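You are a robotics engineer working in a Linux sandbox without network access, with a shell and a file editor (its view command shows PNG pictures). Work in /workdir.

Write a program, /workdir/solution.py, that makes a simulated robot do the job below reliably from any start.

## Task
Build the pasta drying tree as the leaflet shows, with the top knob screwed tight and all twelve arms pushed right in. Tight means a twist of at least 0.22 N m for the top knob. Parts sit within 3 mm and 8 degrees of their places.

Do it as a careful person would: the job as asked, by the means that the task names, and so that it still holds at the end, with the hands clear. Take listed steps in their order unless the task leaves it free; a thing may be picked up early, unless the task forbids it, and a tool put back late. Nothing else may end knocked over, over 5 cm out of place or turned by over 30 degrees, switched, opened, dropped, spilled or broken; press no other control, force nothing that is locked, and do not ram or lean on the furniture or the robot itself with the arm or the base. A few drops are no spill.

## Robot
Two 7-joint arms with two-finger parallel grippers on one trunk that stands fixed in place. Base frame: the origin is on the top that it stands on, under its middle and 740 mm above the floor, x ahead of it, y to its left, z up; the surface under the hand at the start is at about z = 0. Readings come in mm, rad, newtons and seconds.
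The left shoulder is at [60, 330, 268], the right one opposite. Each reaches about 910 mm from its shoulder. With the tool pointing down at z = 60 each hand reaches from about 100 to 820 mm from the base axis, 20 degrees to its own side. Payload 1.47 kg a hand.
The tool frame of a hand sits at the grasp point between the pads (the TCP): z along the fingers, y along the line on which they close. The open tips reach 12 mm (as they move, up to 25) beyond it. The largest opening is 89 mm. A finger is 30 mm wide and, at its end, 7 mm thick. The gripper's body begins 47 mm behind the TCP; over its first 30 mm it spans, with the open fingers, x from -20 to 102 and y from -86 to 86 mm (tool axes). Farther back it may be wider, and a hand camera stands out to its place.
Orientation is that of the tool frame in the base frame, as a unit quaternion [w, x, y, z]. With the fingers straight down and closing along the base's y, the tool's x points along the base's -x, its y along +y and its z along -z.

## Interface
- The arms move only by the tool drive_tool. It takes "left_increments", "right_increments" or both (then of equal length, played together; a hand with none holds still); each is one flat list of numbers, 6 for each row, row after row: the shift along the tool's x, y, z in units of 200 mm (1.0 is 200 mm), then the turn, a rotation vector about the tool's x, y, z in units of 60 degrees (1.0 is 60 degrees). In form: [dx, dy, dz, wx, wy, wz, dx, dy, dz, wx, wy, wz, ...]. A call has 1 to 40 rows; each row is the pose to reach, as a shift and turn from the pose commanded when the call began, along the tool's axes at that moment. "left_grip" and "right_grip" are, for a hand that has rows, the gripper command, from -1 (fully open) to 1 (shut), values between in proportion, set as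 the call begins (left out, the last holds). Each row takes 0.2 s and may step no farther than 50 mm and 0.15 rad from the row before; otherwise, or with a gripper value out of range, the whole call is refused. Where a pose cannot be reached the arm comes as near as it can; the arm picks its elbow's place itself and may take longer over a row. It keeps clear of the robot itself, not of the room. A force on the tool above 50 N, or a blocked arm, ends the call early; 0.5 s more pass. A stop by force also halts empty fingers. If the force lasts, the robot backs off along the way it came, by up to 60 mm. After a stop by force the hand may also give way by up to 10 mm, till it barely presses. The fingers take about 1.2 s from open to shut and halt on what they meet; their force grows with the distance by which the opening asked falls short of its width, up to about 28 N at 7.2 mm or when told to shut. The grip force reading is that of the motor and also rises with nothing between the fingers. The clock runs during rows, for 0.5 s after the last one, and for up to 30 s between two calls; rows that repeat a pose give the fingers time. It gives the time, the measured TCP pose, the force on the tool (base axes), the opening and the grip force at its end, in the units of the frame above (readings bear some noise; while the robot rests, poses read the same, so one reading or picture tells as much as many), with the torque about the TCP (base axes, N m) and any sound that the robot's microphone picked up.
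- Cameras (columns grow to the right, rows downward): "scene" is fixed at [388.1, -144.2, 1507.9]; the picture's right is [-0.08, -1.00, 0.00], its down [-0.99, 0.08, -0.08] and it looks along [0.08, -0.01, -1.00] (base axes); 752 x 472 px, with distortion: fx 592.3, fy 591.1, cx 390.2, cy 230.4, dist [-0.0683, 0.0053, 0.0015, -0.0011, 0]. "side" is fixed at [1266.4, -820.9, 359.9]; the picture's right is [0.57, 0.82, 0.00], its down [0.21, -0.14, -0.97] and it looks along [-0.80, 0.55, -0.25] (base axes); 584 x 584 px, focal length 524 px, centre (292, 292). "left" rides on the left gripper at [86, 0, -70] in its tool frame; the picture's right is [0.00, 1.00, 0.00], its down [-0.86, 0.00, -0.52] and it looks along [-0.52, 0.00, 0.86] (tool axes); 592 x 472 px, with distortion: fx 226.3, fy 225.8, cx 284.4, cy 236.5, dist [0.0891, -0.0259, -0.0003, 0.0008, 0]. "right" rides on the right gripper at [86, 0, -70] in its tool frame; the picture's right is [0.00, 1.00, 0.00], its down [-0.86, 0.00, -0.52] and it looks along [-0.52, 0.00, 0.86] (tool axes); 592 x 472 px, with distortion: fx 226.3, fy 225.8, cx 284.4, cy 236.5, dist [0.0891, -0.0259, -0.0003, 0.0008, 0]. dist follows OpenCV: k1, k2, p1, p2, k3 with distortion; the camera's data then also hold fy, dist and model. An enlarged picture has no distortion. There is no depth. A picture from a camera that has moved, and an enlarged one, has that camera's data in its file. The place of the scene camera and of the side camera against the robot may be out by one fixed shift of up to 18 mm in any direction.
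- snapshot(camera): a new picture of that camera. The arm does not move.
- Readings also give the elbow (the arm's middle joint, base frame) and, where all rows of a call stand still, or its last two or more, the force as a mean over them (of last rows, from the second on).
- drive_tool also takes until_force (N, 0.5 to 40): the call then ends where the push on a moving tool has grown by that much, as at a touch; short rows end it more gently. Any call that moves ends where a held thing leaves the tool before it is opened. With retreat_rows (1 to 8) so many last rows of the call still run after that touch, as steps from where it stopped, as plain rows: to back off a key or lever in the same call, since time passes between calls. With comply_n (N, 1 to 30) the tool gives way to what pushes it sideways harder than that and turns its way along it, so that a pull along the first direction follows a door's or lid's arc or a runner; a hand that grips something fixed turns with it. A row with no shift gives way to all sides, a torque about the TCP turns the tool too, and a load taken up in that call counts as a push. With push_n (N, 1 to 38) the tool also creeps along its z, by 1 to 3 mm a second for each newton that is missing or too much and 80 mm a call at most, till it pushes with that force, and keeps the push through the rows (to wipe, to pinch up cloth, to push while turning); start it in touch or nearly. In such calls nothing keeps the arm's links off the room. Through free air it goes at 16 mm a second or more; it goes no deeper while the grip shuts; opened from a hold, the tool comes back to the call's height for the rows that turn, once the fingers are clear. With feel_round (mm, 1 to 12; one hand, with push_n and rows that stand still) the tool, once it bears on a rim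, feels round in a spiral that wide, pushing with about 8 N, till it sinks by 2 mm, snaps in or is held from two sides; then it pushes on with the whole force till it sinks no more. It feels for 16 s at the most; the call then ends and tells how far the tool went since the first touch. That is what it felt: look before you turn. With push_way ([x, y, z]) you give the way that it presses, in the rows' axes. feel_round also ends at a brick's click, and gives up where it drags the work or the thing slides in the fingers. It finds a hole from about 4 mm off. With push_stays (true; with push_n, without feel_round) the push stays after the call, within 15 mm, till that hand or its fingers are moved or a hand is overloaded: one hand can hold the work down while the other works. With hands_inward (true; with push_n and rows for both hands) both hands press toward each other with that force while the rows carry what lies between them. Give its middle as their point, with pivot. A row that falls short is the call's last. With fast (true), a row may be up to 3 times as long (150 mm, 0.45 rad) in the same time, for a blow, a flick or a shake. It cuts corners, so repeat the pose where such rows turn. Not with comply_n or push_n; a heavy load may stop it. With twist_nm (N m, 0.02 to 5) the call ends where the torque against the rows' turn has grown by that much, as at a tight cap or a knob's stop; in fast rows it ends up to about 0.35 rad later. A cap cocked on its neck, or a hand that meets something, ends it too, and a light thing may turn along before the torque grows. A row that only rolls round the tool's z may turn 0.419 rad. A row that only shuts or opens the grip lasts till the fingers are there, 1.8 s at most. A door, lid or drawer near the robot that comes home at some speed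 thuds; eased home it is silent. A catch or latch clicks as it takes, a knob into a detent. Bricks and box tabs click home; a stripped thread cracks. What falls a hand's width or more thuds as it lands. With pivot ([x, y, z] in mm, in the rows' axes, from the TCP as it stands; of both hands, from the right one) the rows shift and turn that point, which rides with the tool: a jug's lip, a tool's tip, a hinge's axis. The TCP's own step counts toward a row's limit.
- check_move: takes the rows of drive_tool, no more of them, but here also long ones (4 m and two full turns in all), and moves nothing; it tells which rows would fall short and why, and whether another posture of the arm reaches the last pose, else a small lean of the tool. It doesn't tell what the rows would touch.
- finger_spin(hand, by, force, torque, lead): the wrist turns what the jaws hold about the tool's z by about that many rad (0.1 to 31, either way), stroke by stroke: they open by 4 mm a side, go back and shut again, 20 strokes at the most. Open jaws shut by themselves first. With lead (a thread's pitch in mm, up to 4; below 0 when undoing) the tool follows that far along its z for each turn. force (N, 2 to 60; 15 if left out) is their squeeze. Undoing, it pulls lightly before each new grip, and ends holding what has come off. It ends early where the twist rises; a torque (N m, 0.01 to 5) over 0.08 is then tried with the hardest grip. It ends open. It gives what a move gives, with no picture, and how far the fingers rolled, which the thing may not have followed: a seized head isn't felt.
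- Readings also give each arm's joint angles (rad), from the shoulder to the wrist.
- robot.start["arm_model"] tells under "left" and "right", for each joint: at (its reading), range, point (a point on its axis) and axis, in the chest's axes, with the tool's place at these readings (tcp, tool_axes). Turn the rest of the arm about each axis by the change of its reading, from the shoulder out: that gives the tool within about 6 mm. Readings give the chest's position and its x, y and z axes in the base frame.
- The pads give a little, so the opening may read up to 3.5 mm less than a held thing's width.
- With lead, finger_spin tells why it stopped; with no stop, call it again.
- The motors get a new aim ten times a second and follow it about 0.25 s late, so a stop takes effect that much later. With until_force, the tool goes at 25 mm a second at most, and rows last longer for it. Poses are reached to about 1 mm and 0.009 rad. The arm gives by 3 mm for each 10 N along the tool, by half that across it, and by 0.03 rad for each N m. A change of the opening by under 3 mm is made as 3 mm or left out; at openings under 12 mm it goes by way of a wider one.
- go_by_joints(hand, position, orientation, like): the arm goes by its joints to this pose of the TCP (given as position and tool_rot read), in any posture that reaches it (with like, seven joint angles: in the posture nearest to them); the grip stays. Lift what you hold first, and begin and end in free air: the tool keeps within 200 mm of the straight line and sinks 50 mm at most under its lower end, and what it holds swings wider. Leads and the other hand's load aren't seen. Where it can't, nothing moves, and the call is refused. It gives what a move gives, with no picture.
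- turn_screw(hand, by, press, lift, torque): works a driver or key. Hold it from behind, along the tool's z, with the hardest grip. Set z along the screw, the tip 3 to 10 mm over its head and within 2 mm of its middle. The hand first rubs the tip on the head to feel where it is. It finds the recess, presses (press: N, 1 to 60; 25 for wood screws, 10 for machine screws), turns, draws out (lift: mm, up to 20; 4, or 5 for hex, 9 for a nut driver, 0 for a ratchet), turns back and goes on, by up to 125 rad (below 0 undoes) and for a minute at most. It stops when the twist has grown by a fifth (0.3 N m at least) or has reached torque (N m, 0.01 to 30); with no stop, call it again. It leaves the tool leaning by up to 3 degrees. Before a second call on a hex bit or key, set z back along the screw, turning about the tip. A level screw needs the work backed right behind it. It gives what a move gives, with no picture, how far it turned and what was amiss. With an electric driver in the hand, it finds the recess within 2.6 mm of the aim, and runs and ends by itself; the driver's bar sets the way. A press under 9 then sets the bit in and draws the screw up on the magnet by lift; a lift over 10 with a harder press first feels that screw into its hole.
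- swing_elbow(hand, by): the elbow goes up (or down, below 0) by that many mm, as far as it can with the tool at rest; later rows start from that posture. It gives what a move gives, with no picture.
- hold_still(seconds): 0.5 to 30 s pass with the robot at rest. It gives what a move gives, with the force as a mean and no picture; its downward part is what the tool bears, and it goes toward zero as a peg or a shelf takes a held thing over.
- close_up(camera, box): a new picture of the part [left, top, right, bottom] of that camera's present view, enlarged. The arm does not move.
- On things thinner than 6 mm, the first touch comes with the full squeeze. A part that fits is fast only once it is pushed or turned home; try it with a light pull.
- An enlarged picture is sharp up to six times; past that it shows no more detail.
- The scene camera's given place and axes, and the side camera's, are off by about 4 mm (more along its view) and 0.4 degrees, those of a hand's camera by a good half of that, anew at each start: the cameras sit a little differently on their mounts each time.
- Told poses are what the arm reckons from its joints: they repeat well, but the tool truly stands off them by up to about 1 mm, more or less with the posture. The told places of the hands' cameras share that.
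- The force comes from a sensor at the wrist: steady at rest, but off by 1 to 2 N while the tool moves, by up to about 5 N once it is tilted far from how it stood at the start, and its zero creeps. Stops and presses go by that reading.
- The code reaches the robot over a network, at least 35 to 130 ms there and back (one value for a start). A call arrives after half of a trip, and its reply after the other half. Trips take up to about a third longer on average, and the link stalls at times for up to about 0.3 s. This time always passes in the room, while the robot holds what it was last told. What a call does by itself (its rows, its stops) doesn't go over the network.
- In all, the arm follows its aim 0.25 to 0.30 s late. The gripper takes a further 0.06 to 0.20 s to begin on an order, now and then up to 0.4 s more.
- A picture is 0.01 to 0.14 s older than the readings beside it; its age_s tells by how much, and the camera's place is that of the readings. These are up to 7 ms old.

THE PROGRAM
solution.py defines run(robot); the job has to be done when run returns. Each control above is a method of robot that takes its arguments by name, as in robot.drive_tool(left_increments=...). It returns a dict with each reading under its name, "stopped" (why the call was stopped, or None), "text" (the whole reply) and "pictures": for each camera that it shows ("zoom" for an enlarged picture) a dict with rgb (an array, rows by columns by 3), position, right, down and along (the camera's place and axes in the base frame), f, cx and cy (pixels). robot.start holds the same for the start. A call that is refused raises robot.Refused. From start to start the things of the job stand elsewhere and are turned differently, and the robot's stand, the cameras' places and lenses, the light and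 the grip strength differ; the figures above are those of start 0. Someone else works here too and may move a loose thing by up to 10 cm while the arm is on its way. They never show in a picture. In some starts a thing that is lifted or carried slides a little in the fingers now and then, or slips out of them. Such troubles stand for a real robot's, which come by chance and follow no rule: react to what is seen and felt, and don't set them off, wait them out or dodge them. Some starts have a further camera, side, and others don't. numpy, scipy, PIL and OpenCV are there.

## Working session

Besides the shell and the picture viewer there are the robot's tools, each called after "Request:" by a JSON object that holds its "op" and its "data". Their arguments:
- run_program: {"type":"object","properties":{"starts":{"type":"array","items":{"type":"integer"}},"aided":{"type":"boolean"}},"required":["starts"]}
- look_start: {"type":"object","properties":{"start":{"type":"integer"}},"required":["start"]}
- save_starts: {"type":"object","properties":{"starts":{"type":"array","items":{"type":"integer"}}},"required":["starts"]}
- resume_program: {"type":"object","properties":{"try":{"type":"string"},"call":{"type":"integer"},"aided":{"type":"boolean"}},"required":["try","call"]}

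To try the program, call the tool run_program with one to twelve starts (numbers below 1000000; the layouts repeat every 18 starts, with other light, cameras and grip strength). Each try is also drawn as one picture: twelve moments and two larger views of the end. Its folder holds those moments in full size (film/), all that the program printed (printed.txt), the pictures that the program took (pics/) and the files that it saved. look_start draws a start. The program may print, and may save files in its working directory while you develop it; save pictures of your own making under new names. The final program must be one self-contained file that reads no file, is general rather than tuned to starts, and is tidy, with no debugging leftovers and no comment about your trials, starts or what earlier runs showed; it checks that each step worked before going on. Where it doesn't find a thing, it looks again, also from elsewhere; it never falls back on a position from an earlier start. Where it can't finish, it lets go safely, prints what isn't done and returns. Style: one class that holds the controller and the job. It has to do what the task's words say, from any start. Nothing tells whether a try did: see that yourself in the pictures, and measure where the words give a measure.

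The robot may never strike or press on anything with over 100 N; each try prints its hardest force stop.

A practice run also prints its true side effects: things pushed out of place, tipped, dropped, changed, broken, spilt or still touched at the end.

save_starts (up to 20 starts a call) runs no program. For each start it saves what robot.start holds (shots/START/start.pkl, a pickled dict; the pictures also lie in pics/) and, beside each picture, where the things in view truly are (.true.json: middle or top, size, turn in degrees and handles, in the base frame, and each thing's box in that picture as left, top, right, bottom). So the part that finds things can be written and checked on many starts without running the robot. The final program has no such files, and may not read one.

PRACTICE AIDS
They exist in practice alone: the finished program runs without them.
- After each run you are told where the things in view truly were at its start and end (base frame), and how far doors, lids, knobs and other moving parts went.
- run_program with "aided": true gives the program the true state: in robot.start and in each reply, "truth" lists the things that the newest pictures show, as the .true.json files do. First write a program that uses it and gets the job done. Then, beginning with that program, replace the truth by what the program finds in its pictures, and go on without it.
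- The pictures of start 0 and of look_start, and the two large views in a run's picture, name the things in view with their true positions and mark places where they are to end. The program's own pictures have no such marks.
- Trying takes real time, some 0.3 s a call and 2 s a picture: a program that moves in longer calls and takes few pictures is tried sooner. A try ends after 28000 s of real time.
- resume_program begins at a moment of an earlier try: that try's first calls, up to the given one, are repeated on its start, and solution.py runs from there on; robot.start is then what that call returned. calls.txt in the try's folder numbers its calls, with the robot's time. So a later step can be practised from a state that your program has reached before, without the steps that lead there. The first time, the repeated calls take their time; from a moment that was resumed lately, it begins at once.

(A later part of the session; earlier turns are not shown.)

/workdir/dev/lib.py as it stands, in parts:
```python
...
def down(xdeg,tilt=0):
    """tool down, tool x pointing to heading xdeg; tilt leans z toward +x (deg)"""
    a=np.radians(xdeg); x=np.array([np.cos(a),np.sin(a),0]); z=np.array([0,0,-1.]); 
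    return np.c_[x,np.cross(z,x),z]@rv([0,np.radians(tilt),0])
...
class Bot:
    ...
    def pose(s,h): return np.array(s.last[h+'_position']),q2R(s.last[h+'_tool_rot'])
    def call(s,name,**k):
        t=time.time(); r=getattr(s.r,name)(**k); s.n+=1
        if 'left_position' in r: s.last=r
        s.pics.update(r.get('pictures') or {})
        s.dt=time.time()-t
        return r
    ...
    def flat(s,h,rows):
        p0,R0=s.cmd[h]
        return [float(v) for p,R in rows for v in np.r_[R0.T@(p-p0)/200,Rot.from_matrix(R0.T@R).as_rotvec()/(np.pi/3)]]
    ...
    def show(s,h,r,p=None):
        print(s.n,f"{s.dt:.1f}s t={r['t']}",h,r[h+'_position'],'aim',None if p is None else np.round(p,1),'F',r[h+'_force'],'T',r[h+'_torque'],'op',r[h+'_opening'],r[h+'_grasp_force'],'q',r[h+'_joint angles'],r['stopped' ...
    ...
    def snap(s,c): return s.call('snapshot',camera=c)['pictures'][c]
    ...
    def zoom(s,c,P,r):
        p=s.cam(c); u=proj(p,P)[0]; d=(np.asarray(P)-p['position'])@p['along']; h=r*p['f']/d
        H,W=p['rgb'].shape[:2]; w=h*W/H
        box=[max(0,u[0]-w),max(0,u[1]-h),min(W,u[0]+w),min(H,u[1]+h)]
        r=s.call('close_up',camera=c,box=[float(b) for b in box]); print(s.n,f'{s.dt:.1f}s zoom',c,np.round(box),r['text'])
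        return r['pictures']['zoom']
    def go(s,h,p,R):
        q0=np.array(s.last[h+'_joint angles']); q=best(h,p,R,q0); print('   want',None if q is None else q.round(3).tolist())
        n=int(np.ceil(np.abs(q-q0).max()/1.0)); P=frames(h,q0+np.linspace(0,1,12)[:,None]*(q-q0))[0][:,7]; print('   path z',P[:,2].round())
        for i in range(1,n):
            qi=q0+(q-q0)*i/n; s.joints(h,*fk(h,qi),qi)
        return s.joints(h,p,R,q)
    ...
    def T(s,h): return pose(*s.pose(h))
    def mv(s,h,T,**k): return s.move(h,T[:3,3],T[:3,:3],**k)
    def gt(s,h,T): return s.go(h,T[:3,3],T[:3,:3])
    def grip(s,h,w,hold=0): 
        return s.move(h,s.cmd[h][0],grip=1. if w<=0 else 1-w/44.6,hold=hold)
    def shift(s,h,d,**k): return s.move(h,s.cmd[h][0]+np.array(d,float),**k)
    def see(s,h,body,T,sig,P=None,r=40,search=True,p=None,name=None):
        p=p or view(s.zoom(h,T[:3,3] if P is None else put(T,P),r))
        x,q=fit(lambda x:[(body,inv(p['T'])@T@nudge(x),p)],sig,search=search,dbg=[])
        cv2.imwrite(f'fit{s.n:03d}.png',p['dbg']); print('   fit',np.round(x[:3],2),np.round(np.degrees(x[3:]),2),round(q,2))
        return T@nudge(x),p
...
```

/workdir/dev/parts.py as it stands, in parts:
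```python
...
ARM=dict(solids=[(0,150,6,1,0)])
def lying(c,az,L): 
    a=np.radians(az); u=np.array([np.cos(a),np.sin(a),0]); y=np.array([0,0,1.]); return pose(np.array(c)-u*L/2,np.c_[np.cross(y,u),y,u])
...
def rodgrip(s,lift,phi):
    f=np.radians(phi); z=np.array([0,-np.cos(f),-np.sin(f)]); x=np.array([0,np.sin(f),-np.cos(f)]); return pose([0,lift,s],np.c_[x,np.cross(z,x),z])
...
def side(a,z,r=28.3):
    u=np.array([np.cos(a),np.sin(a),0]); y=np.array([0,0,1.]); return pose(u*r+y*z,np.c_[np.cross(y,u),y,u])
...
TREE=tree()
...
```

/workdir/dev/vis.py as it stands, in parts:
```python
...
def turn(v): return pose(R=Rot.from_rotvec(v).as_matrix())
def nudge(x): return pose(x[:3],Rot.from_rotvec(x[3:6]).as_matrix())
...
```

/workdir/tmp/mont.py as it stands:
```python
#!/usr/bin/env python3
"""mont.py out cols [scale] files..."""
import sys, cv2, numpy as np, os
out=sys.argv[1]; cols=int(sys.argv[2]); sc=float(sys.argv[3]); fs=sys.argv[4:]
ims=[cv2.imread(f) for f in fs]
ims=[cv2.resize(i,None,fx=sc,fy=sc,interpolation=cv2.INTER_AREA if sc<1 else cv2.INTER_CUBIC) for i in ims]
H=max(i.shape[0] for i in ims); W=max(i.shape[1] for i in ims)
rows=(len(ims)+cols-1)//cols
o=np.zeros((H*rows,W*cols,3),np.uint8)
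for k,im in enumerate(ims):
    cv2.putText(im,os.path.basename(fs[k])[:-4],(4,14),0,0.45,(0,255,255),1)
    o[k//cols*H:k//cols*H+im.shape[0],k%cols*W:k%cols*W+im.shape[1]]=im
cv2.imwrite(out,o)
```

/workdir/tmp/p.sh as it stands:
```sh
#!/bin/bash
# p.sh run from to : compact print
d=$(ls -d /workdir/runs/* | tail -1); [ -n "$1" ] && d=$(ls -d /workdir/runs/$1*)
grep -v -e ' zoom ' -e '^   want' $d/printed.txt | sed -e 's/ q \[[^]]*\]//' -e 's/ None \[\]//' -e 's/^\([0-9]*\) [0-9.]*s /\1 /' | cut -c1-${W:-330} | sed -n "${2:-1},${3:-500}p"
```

View /workdir/tmp/a.png

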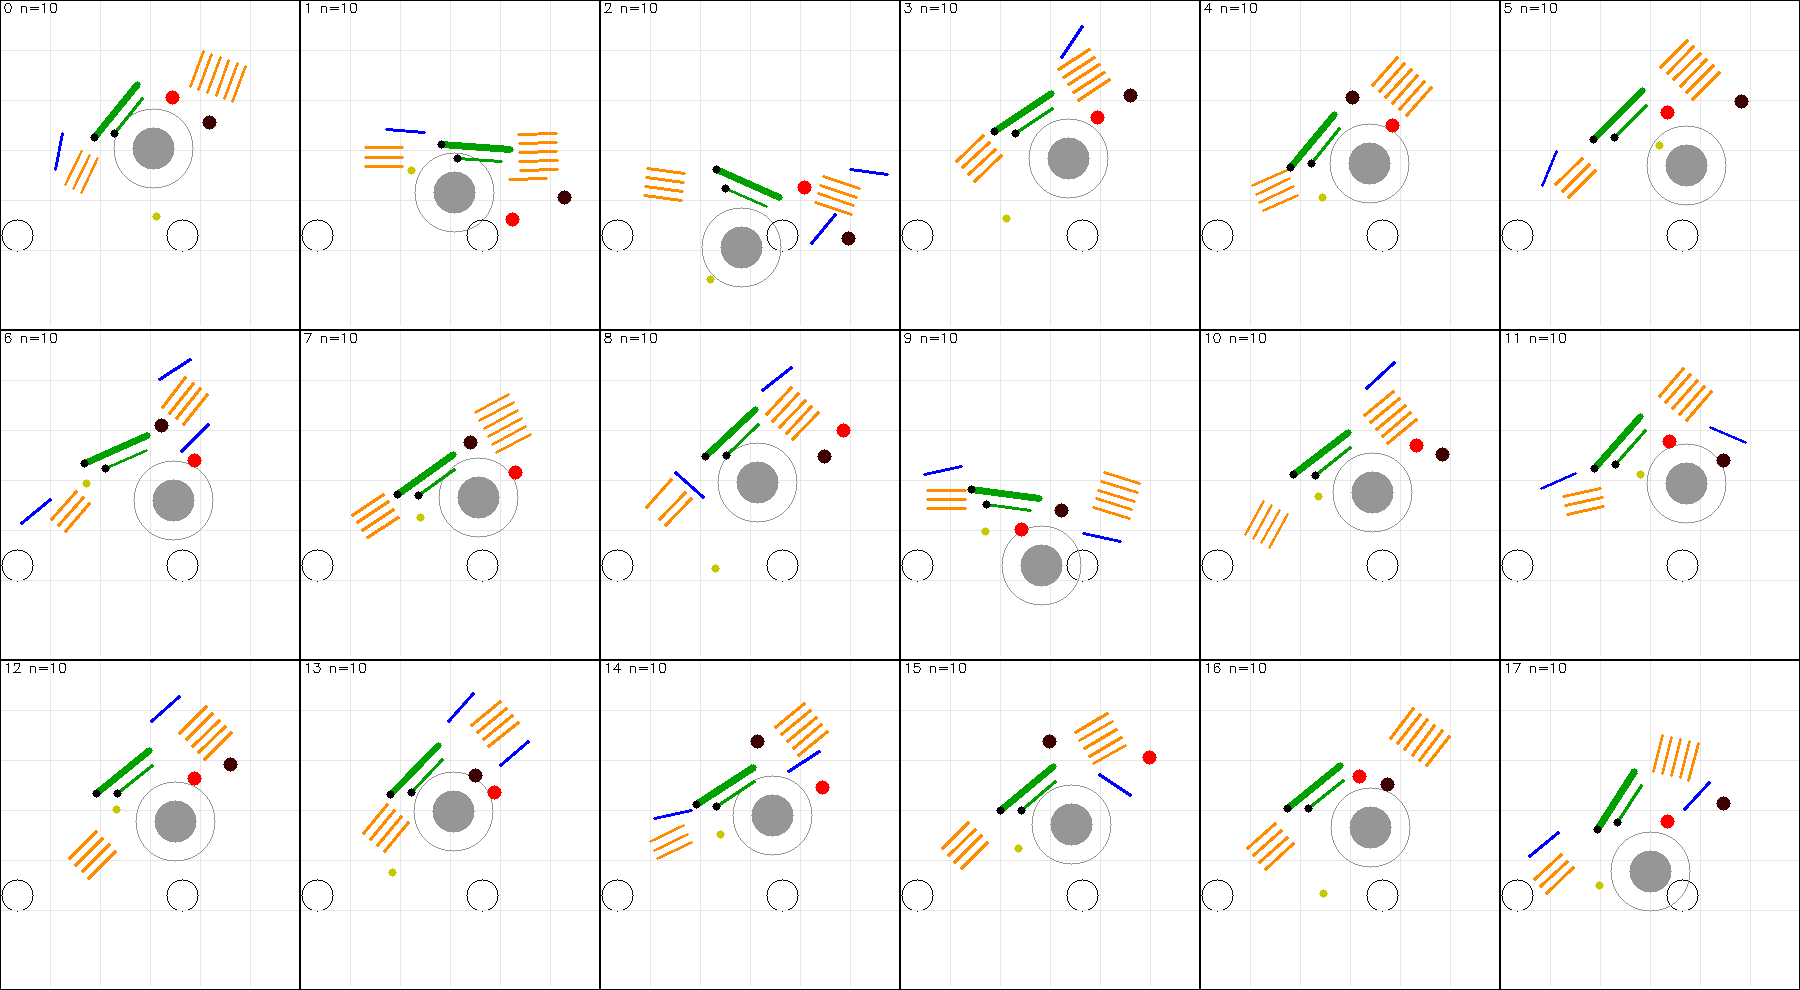

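View /workdir/tmp/scenes0.png

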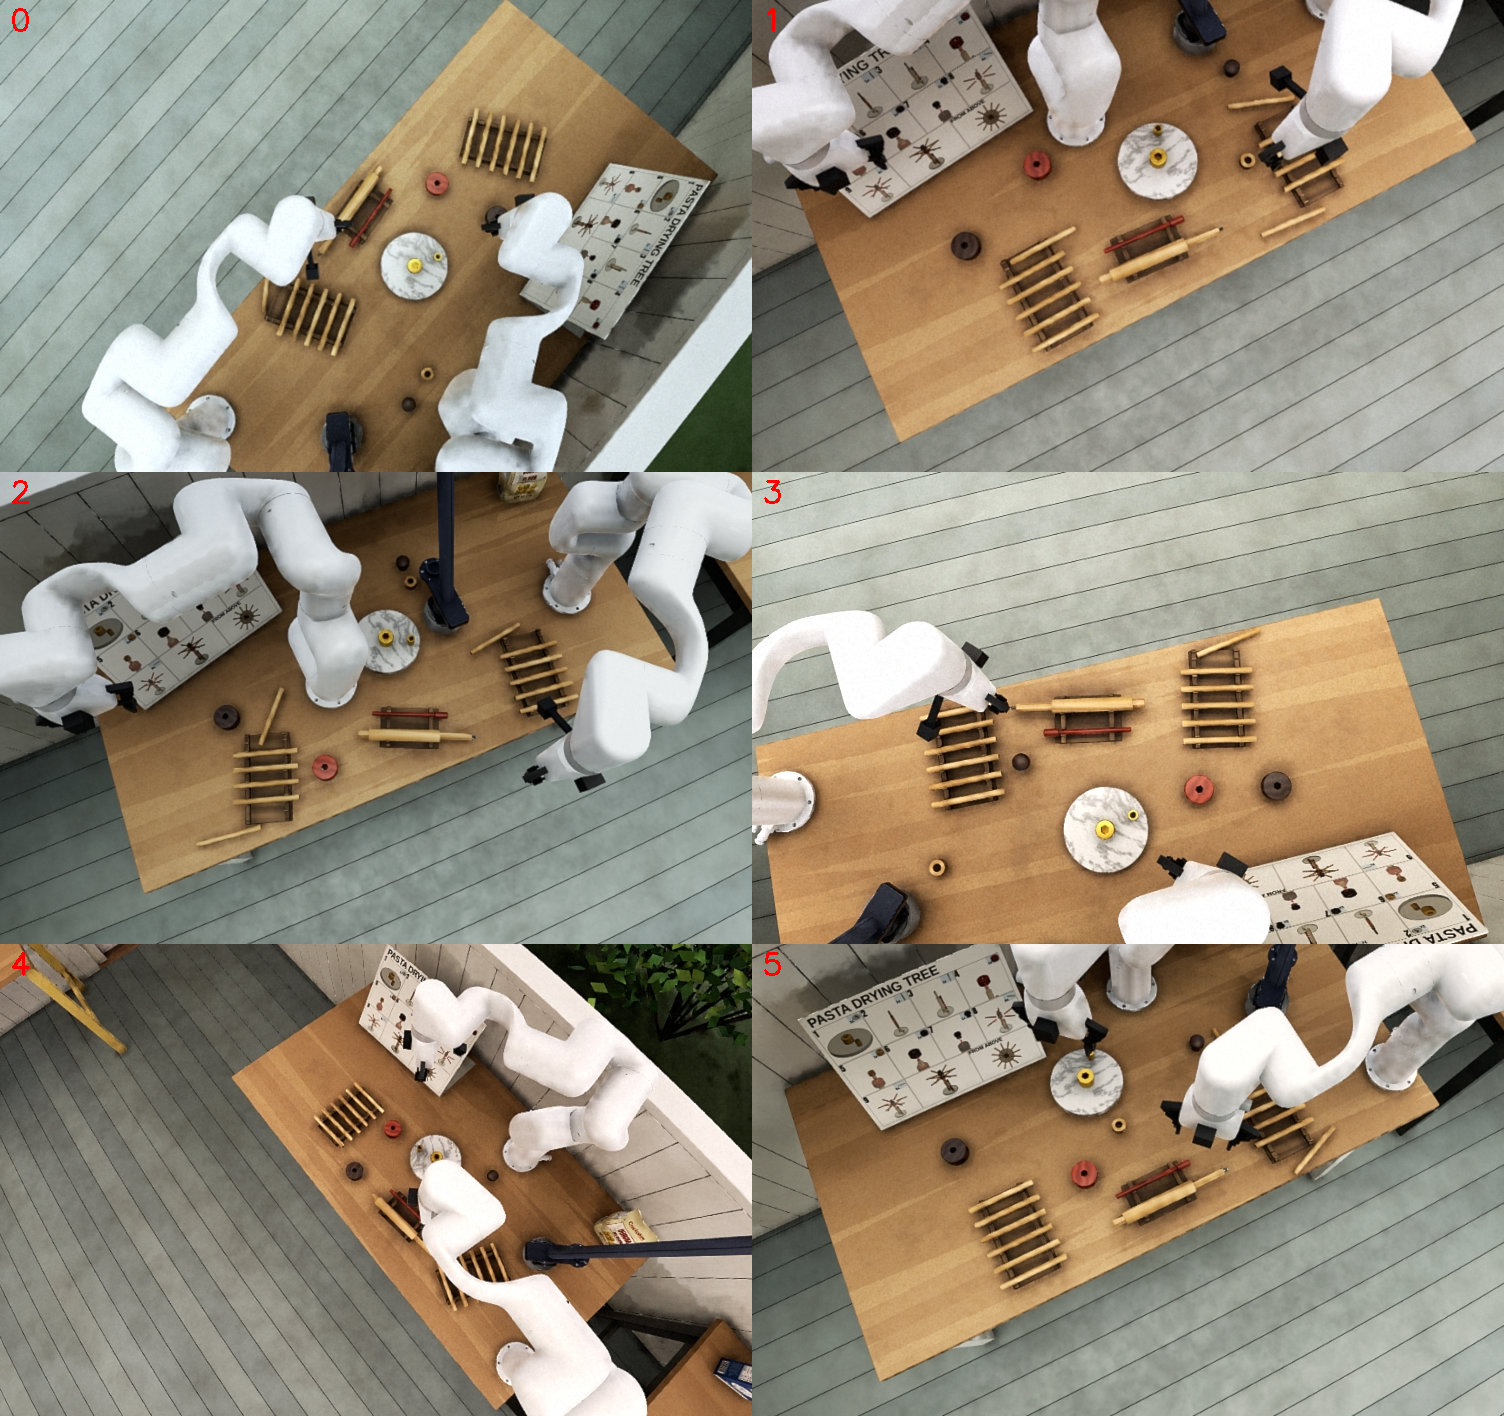

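```bash
cd /workdir; cat >> dev/lib.py <<'EOF'
def tr(b,*names):
    b.snap('scene'); r=b.call('hold_still',seconds=.5)
    print([(t['name'],t['centre'],t['yaw'],t['tilt']) for t in r.get('truth',[]) if any(n in t['name'] for n in names) and (t['centre'][2]>30 or 'foot' in t['name'])])
def log(T): return np.r_[T[:3,3],np.degrees(Rot.from_matrix(T[:3,:3]).as_rotvec())]
DATA=[]
def both(b,C,hold=1,grip=None):
    kw={}
    for h in C:
        L=C[h] if isinstance(C[h],list) else [C[h]]
        rows=[(T[:3,3],T[:3,:3]) for T in L+[L[-1]]*hold]; kw[h+'_increments']=b.flat(h,rows); b.cmd[h]=rows[-1]
        if grip is not None: kw[h+'_grip']=1-grip/44.6
    r=b.call('drive_tool',**kw)
    for h in C: DATA.append(dict(h=h,n=b.n,cmd=pose(*b.cmd[h]),T=b.T(h),q=r[h+'_joint angles'],F=r[h+'_force'],M=r[h+'_torque']))
    pickle.dump(DATA,open('data.pkl','wb'))
    extra=[l for l in r['text'].split('\n') if not l.startswith(('left_','right_','chest','t:','left joints','right joints'))]
    if r['stopped'] or extra: print(r['stopped'],extra)
    return r
EOF
cat > solution.py <<'EOF'
import sys; sys.path.insert(0,'/workdir/dev')
from lib import *
def run(robot):
    b=Bot(robot); F=flat([352.7,-302.5],-96); G=rodgrip(105,12,30); H={}
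    b.go('right',[560,-400,350],down(-45))
    for k in range(3):
        for h,Tp in (('right',lying([682+25.5*k,-448+25*k,22],134,150)),('left',lying([259-26*k,68-25.3*k,22],135,150))):
            b.gt(h,pose([0,0,300])@Tp@G); b.grip(h,24);b.mv(h,pose([0,0,30])@Tp@G)
            Tp,_=b.see(h,ARM,Tp,[2,.01,2,.001,.02,.001],[0,0,40],55)
            b.mv(h,Tp@G,step=10); b.grip(h,0,3); H[h]=inv(b.T(h))@Tp; b.shift(h,[0,0,300])
            Tp,_=b.see(h,ARM,b.T(h)@H[h],[1,.01,2,.005,.01,.001],[0,0,30],55); H[h]=inv(b.T(h))@Tp
        A={'right':np.radians(30),'left':np.radians(210)}; FF={}
        for h in A:
            a=A[h]; b.gt(h,F@side(a,300,100)@inv(H[h])); b.mv(h,F@side(a,223,45)@inv(H[h]))
            Tp,p=b.see(h,ARM,b.T(h)@H[h],[1,.01,1,.005,.01,.001],[0,0,-10],55); H[h]=inv(b.T(h))@Tp
            FF[h],_=b.see(h,TREE,F,[3,3,.01,1e-5,1e-5,.03],p=p)
            b.mv(h,FF[h]@side(a,223,33)@inv(H[h]),step=10)
        E={h:np.eye(4) for h in A}; O={h:np.zeros(3) for h in A}; Z={h:np.zeros(3) for h in A}; rr=33
        for i in range(45):
            r=both(b,{h:FF[h]@side(A[h],223,rr)@pose(O[h])@E[h]@inv(H[h]) for h in A}); out=''; big=0; bad=0
            for h in A:
                S=FF[h]@side(A[h],223,0); D=inv(S)@b.T(h)@H[h]; e=log(D); f=S[:3,:3].T@r[h+'_force']
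                if i<2: Z[h]+=f/2; f=0*f
                else: f=f-Z[h]
                out+=f' | {h[0]} {e.round(1)} F {f.round(1)} O {O[h][:2].round(1)}'; big=max(big,f[2])
                if f[2]<6: O[h][:2]+=.25*np.sign(f[:2])*np.maximum(np.abs(f[:2])-.6,0)
                e[:3]-=O[h]; e[2]=0; e[3:]=np.radians(e[3:]); E[h]=nudge(-.8*e)@E[h]; bad=max(bad,np.abs(e[:2]).max()/1.0,np.abs(f[:2]).max()/2.5)
            print(b.n,rr,out)
            if big>26: break
            rr-=1.5 if bad<1 else .3
        tr(b,'arm','post','foot','hub')
        for h in A: b.zoom(h,put(F,[0,0,230]),60)
        r=both(b,{h:b.T(h) for h in A})
        if k<2:
            T0={h:b.T(h) for h in A}
            r=both(b,{h:[F@turn([0,0,t])@inv(F)@T0[h] for t in np.radians(np.arange(1,21)*3)] for h in A})
            for h in A: b.show(h,r)
        both(b,{h:b.T(h) for h in A},grip=30,hold=3)
        for h in A: b.mv(h,b.T(h)@pose([0,0,-60])); b.shift(h,[0,0,70])
        b.zoom('side',put(F,[0,0,170]),190)
        tr(b,'arm','post','foot','hub')
EOF
```

```text
(no output)
```

Request:
{"op": "resume_program", "data": {"try": "007_start12", "call": 179, "aided": true}}

```text
start 12: the program crashed; ended at 449 s after 78 calls; force stops 0; side effects: pt arm4 is still touched; pt arm6 is still touched; picture: runs/012_start12/film.png
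truly, at the start (base frame, mm): marble foot middle [353.0, -303.0, 22.0], turned -66.0 degrees; beech post middle [551.0, -92.0, 30.0], turned 39.0 degrees; noodle wand middle [521.0, -139.0, 21.0], turned 39.0 degrees; beech spacer middle [402.0, -65.0, 10.0], turned -24.0 degrees; cherry hub middle [525.0, -379.0, 14.0], turned -145.0 degrees; drying arm middle [805.0, -262.0, 6.0], turned 131.0 degrees; drying arm middle [760.0, -372.0, 22.0], turned 134.0 degrees; drying arm middle [733.0, -398.0, 22.0], turned 134.0 degrees; drying arm middle [707.0, -423.0, 22.0], turned 134.0 degrees; drying arm middle [682.0, -448.0, 22.0], turned 134.0 degrees; drying arm middle [656.0, -473.0, 22.0], turned 134.0 degrees; walnut hub middle [584.0, -522.0, 14.0], turned -37.0 degrees; drying arm middle [259.0, 68.0, 22.0], turned 135.0 degrees; drying arm middle [233.0, 43.0, 22.0], turned 135.0 degrees; drying arm middle [207.0, 17.0, 22.0], turned 135.0 degrees; drying arm middle [181.0, -8.0, 22.0], turned 135.0 degrees
truly, at the end (base frame, mm): marble foot middle [355.0, -302.0, 22.0], turned -37.0 degrees; beech post middle [355.0, -302.0, 157.0], turned -92.0 degrees; noodle wand middle [379.0, -358.0, 108.0], turned -167.0 degrees; beech spacer middle [355.0, -302.0, 247.0], turned 34.0 degrees; cherry hub middle [355.0, -302.0, 223.0], turned -92.0 degrees; drying arm middle [805.0, -262.0, 6.0], turned 131.0 degrees; drying arm middle [758.0, -373.0, 22.0], turned 135.0 degrees; drying arm middle [732.0, -399.0, 22.0], turned 135.0 degrees; drying arm middle [706.0, -424.0, 22.0], turned 135.0 degrees; drying arm middle [430.0, -347.0, 223.0], turned -30.0 degrees; drying arm middle [655.0, -475.0, 22.0], turned 135.0 degrees; walnut hub middle [355.0, -302.0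, 271.0], turned 27.0 degrees; drying arm middle [280.0, -255.0, 224.0], turned 148.0 degrees; drying arm middle [235.0, 44.0, 22.0], turned 134.0 degrees; drying arm middle [210.0, 19.0, 22.0], turned 134.0 degrees; drying arm middle [184.0, -6.0, 22.0], turned 134.0 degrees
.4  1.  11.5  0.4  0.  -0.1] F [-0.5 -1.4 20.4] O [-0.1  0. ]
70 1.4999999999999876  | r [ 0.1 -0.2 14.1 -0.2 -0.2  0.1] F [-0.5  0.9 24. ] O [-0.1  0. ] | l [-0.7  1.  11.2 -0.   0.2 -0.1] F [-0.3  0.6 25. ] O [-0.1  0. ]
71 -1.2434497875801753e-14  | r [ 0.5 -0.5 14.1 -0.4 -0.1  0.1] F [-0.7  0.3 26.6] O [-0.1  0. ] | l [-0.5  0.9 10.5  0.1 -0.  -0.1] F [-0.5  2.6 28.6] O [-0.1  0. ]
[('marble foot', [353.0, -303.0, 22.0], -66.0, 0), ('beech post', [354.0, -303.0, 157.0], -125.0, 1), ('cherry hub', [354.0, -304.0, 223.0], -125.0, 1), ('drying arm', [391.0, -384.0, 223.0], -65.0, 7), ('walnut hub', [355.0, -304.0, 271.0], -6.0, 1), ('drying arm', [318.0, -224.0, 223.0], 115.0, 7)]
74 0.6s zoom right [127.   0. 440. 185.] 1.96 times; it has an f, cx and cy of its own
75 0.6s zoom left [129.   0. 441. 199.] 1.96 times; it has an f, cx and cy of its own
None ['left hand out of reach, approached as far as the arm can: row 12 (row 12: the arm would meet the other arm; short by 4.0 mm and 0.035 rad)']
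77 15.2s t=448.6 right [456.0, -361.3, 236.1] aim None F [-1.7, -4.1, 0.9] T [0.01, -0.05, -0.2] op 12.0 27.6 q [1.784, -0.705, -1.632, 1.792, -0.335, 1.726, -2.318] None ['left hand out of reach, approached as far as the arm can: row 12 (row 12: the arm would meet the other arm; short by 4.0 mm and 0.035 rad)']
77 15.2s t=448.6 left [257.2, -240.9, 236.5] aim None F [0.1, 2.6, -0.2] T [-0.01, -0.07, 0.23] op 12.0 28.0 q [1.876, 0.243, -0.586, 1.915, -0.377, 0.672, 1.023] None ['left hand out of reach, approached as far as the arm can: row 12 (row 12: the arm would meet the other arm; short by 4.0 mm and 0.035 rad)']
Traceback (most recent call last):
  File "solution.py", line 38, in run
    both(b,{h:b.T(h) for h in A},grip=30,hold=3)
    ~~~~^^^^^^^^^^^^^^^^^^^^^^^^^^^^^^^^^^^^^^^^
  File "/workdir/dev/lib.py", line 109, in both
    r=b.call('drive_tool',**kw)
  File "/workdir/dev/lib.py", line 26, in call
    t=time.time(); r=getattr(s.r,name)(**k); s.n+=1
                     ~~~~~~~~~~~~~~~~~^^^^^
Refused: row 1 steps farther than a row can; nothing moved
```

```bash
cd /workdir; W=260 tmp/p.sh 012 | grep -e '| r' -e fit | sed -e 's/\([0-9]\.[0-9]\)[0-9]\{5,\}/\1/'; python3 tmp/mont.py tmp/a.png 3 0.8 runs/012_start12/film/*.png 2>&1; ls runs/012_start12/film
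```

```text
   fit [-0.63  0.   -0.03] [-0.    0.49  0.  ] 0.89
   fit [-0.66  0.   -1.31] [-0.03  0.21  0.  ] 0.8
   fit [-0.28  0.   -1.02] [-0.  -0.7 -0. ] 0.65
   fit [-0.63  0.   -0.66] [-0.01 -0.41 -0.  ] 0.8
   fit [-1.45  0.   -0.11] [-0.01  0.08  0.  ] 0.88
   fit [-0.74 -1.22 -0.  ] [-0.   -0.    0.83] 0.65
   fit [ 0.07  0.   -0.  ] [-0.03 -0.18 -0.  ] 0.81
   fit [1.58 1.66 0.  ] [0.   0.   0.24] 0.6
29 33  | r [ 0.7 -0.3 33.2 -0.1 -0.2  0.1] F [-0. -0. -0.] O [0. 0.] | l [ 1.3  0.4 33.2  0.1 -0.7 -0.1] F [ 0. -0.  0.] O [0. 0.]
30 32.7  | r [ 0.7 -0.3 33.2 -0.1 -0.2  0.1] F [-0. -0. -0.] O [0. 0.] | l [-0.1  0.1 33.2 -0.   0.1 -0.1] F [ 0. -0.  0.] O [0. 0.]
31 31.2  | r [-1.  -0.6 31.1 -0.1  0.4  0.1] F [0.2 0.6 0. ] O [0. 0.] | l [ 0.2  0.  31.1  0.   0.1 -0. ] F [-0.2  0.1  0. ] O [0. 0.]
32 30.9  | r [-0.8 -0.5 31.2 -0.   0.2  0.1] F [0.2 0.3 0. ] O [0. 0.] | l [ 0.1 -0.2 31.1 -0.   0.1 -0.1] F [-0.2  0.1  0.3] O [0. 0.]
33 29.4  | r [ 0.1  0.8 29.1  0.1 -0.1 -0.6] F [-0.2  0.4  0.1] O [0. 0.] | l [-0.3  0.1 29.7  0.1  0.1 -0.1] F [-0.1  0.1  0.1] O [0. 0.]
34 27.9  | r [ 0.3  0.5 27.4  0.  -0.1  0.3] F [-0.3  0.4  0.1] O [0. 0.] | l [ 0.4 -0.3 27.9 -0.   0.1 -0.1] F [-0.3  0.3 -0.1] O [0. 0.]
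35 26.4  | r [ 0.3 -0.2 26.6  0.3 -0.1 -0.3] F [-0.2 -0.2 -0. ] O [0. 0.] | l [-0.4 -0.  26.2  0.1 -0.  -0.1] F [-0.3  0.1 -0. ] O [0. 0.]
36 24.9  | r [ 0.7  0.2 24.7 -0.1 -0.2  0.3] F [-0.1 -0.5  0.3] O [0. 0.] | l [-0.3 -0.5 25.4 -0.2 -0.   0.5] F [-0.2  0.2  0.3] O [0. 0.]
37 23.4  | r [-0.8  0.2 23.5  0.2  0.5  0.1] F [-0.2  0.1 -0. ] O [0. 0.] | l [-0.3 -0.2 23.3 -0.1  0.1 -0. ] F [-0.2 -0.1  0.3] O [0. 0.]
38 21.9  | r [-0.4 -0.  22.9 -0.2  0.1 -0.4] F [-1.   0.7  3.7] O [0. 0.] | l [-0.5  0.1 23.3  0.  -0.  -0. ] F [-0.9  0.6  3.3] O [0. 0.]
39 20.4  | r [-0.6  0.4 23.6 -0.3 -0.   0.1] F [-1.6  1.   6.9] O [-0.1  0. ] | l [-0.1  0.3 22.5 -0.1 -0.1  0. ] F [-0.6  1.7  7.4] O [-0.1  0. ]
40 18.9  | r [ 0.1  0.4 23.5 -0.5 -0.   0.2] F [-1.5  0.6  9.3] O [-0.1  0. ] | l [-0.5 -0.7 22.4 -0.   0.1 -0.1] F [-0.8  1.5  9.3] O [-0.1  0. ]
41 17.4  | r [-0.2  0.4 24.1 -0.1 -0.3  0. ] F [-1.   0.7 13. ] O [-0.1  0. ] | l [ 0.2 -1.  21.6 -0.2  0.  -0.2] F [-0.5  1.7 13.4] O [-0.1  0. ]
42 15.9  | r [ 0.2  0.2 24.6 -0.  -0.3 -0. ] F [-1.2  1.3 15.8] O [-0.1  0. ] | l [-0.3 -1.3 21.1 -0.2  0.2  0.2] F [-0.3  2.2 16.5] O [-0.1  0. ]
43 15.6  | r [ 0.1 -0.1 24.7 -0.2 -0.3 -0. ] F [-1.4  1.1 16.1] O [-0.1  0. ] | l [ 0.2 -1.5 20.9 -0.4 -0.2  0.1] F [-0.4  1.2 16.7] O [-0.1  0. ]
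44 15.3  | r [ 0.1  0.1 24.4  0.   0.2  0.2] F [-0.4  1.1 16.4] O [-0.1  0. ] | l [ 0.2 -1.4 21.2 -0.2 -0.1  0.1] F [-0.1  0.5 16.7] O [-0.1  0. ]
45 15.0  | r [-0.5  0.1 23.8  0.   0.2  0.2] F [-0.2  0.9 16.2] O [-0.1  0. ] | l [ 0.8 -1.5 21.5 -0.3 -0.2  0.1] F [-0.1 -0.1 16.6] O [-0.1  0. ]
46 14.7  | r [ 0.1  0.2 23.5  0.1 -0.1 -0.2] F [-0.6  1.2 16.4] O [-0.1  0. ] | l [ 0.1 -1.8 21.7 -0.2 -0.1 -0. ] F [ 0.3 -1.5 15.7] O [-0.1  0. ]
47 14.3  | r [ 0.1  0.3 23.5  0.2 -0.  -0.1] F [-0.5  1.1 16.3] O [-0.1  0. ] | l [ 0.3 -1.5 21.6 -0.2 -0.  -0. ] F [ 0.3 -2.  15.6] O [-0.1  0. ]
48 14.0  | r [ 0.4  0.2 23.4 -0.5 -0.2 -0. ] F [ 0.1  1.3 18.1] O [-0.1  0. ] | l [-0.2 -1.4 21.6 -0.5 -0.1 -0.2] F [ 0.2 -2.7 17.4] O [-0.1  0. ]
49 13.7  | r [-0.7 -0.  23.1  0.   0.3 -0.2] F [-0.1  0.9 17.5] O [-0.1  0. ] | l [-0.3 -0.4 21.3 -0.  -0.2  0.1] F [ 0.  -3.  16.6] O [-0.1  0. ]
50 13.4  | r [-0.8  0.1 22.7  0.1  0.2  0.2] F [-0.6  1.  17.5] O [-0.1  0. ] | l [-0.1  0.4 21.6  0.4  0.4 -0.3] F [ 0.3 -2.7 16.6] O [-0.1  0. ]
51 13.1  | r [ 0.2 -0.  22.5  0.1 -0.4  0.2] F [-1.3  1.7 16.6] O [-0.1  0. ] | l [-1.5  0.7 20.8 -0.1  0.1  0.2] F [-0.5 -2.3 16.2] O [-0.1  0. ]
52 12.8  | r [ 0.4  0.  22.1 -0.1  0.1  0.2] F [-0.8  1.8 18.1] O [-0.1  0. ] | l [-0.4  1.  20.7 -0.   0.2  0.2] F [-0.5 -1.6 17.5] O [-0.1  0. ]
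53 11.3  | r [ 0.1 -0.3 21.  -0.1 -0.1 -0.1] F [-1.1  0.9 19.4] O [-0.1  0. ] | l [ 0.2  1.2 19.   0.2  0.1 -0.2] F [-0.4 -0.5 18.7] O [-0.1  0. ]
54 11.0  | r [ 0.1 -0.3 21.1 -0.1 -0.3 -0.1] F [-0.7  0.5 19.3] O [-0.1  0. ] | l [ 0.4  1.1 18.1  0.3 -0.3  0.3] F [-0.4  0.4 19. ] O [-0.1  0. ]
55 10.7  | r [-0.2 -0.4 20.9 -0.2  0.2 -0.2] F [-0.6  0.9 18.5] O [-0.1  0. ] | l [ 0.4  1.1 18.1  0.2 -0.3 -0.1] F [ 0.   0.6 18.3] O [-0.1  0. ]
56 10.4  | r [-0.5 -0.3 20.1 -0.1  0.1  0.2] F [ 0.3  0.7 18.5] O [-0.1  0. ] | l [ 0.4  1.6 16.8  0.5  0.2  0. ] F [ 0.3  1.1 19.2] O [-0.1  0. ]
57 10.1  | r [-0.3 -0.6 19.5  0.2 -0.  -0.1] F [-0.1  0.3 18.2] O [-0.1  0. ] | l [-0.7  1.2 17.1  0.1  0.3 -0.1] F [ 0.2  1.7 18.9] O [-0.1  0. ]
58 9.8  | r [ 0.2 -0.6 18.9 -0.1 -0.  -0. ] F [-0.1 -2.  17.8] O [-0.1  0. ] | l [-0.7  1.2 16.7  0.2  0.3 -0.1] F [-0.   2.6 19.4] O [-0.1  0. ]
59 9.5  | r [ 0.2 -0.6 19.  -0.1 -0.  -0. ] F [-0.5 -2.  18.3] O [-0.1  0. ] | l [-0.4  0.8 16.2  0.3 -0.1  0.2] F [-0.4  2.7 20. ] O [-0.1  0. ]
60 9.2  | r [ 0.2 -0.6 19.1 -0.1 -0.  -0. ] F [-0.4 -1.9 18.4] O [-0.1  0. ] | l [-0.2 -0.7 16.  -0.2  0.1  0.1] F [-0.7  3.1 20.3] O [-0.1  0. ]
61 8.9  | r [-0.7  0.1 18.9 -0.1 -0.  -0.1] F [-0.6 -3.2 19.3] O [-0.1  0. ] | l [ 0.1 -1.7 15.8 -0.3 -0.1 -0.4] F [-0.6  1.9 20.5] O [-0.1  0. ]
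62 8.6  | r [-0.8  0.3 18.1  0.   0.4  0. ] F [-0.  -1.5 18.3] O [-0.1  0. ] | l [ 0.3 -2.  16.1 -0.2 -0.2  0.2] F [-0.1  0.6 18.7] O [-0.1  0. ]
63 8.3  | r [-0.1  0.4 18.   0.2 -0.2  0.2] F [-0.8 -1.4 18.6] O [-0.1  0. ] | l [-0.1 -1.8 15.5 -0.4 -0.   0.2] F [-0.9 -0.6 19.3] O [-0.1  0. ]
64 8.0  | r [ 0.3  0.4 17.7  0.  -0.2 -0.1] F [-0.8 -1.4 17.9] O [-0.1  0. ] | l [-0.7 -1.8 15.8 -0.5  0.3 -0.3] F [-0.3 -1.5 18.3] O [-0.1  0. ]
65 7.7  | r [-0.6  0.6 17.5  0.   0.3  0.3] F [-0.7 -0.9 18.8] O [-0.1  0. ] | l [ 0.1 -1.3 15.8 -0.1 -0.1 -0.3] F [-0.2 -2.  19.1] O [-0.1  0. ]
66 7.4  | r [-0.4  0.7 17.2  0.4  0.2 -0.1] F [-1.   0.4 18.3] O [-0.1  0. ] | l [ 0.1 -0.6 15.7 -0.1 -0.   0. ] F [-0.5 -2.3 18.3] O [-0.1  0. ]
67 5.9  | r [ 0.   0.5 16.7  0.1 -0.2 -0.2] F [-0.9 -0.7 19.7] O [-0.1  0. ] | l [-0.2  0.1 15.1 -0.1  0.1  0.2] F [-0.8 -2.  20.2] O [-0.1  0. ]
68 4.4  | r [-0.4  0.5 15.6 -0.2  0.2  0.3] F [-0.7  1.2 20.9] O [-0.1  0. ] | l [ 0.5  0.8 12.9 -0.  -0.1  0.1] F [-0.3 -1.7 20.4] O [-0.1  0. ]
69 2.9  | r [ 0.3  0.1 14.3  0.  -0.3  0.1] F [-0.7  1.7 20.6] O [-0.1  0. ] | l [-0.4  1.  11.5  0.4  0.  -0.1] F [-0.5 -1.4 20.4] O [-0.1  0. ]
70 1.4  | r [ 0.1 -0.2 14.1 -0.2 -0.2  0.1] F [-0.5  0.9 24. ] O [-0.1  0. ] | l [-0.7  1.  11.2 -0.   0.2 -0.1] F [-0.3  0.6 25. ] O [-0.1  0. ]
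71 -1.2e-14  | r [ 0.5 -0.5 14.1 -0.4 -0.1  0.1] F [-0.7  0.3 26.6] O [-0.1  0. ] | l [-0.5  0.9 10.5  0.1 -0.  -0.1] F [-0.5  2.6 28.6] O [-0.1  0. ]
00_358s.png
01_358s.png
02_379s.png
03_379s.png
04_399s.png
05_399s.png
06_420s.png
07_420s.png
08_441s.png
09_441s.png
10_449s.png
11_449s.png
```

```bash
cd /workdir; ls shots/*/pics/000_side.png | wc -l; python3 - <<'EOF'
import cv2,glob,numpy as np
ims=[]
for s in range(18):
    f=f'shots/{s}/pics/000_side.png'
    im=cv2.imread(f)
    if im is None: continue
    im=cv2.resize(im,(480,480)); cv2.putText(im,str(s),(5,25),0,.9,(0,0,255),2); ims.append(im)
while len(ims)%4: ims.append(0*ims[0])
cv2.imwrite('tmp/a.png',np.vstack([np.hstack(ims[i:i+4]) for i in range(0,len(ims),4)]))
EOF
```

```text
18
```

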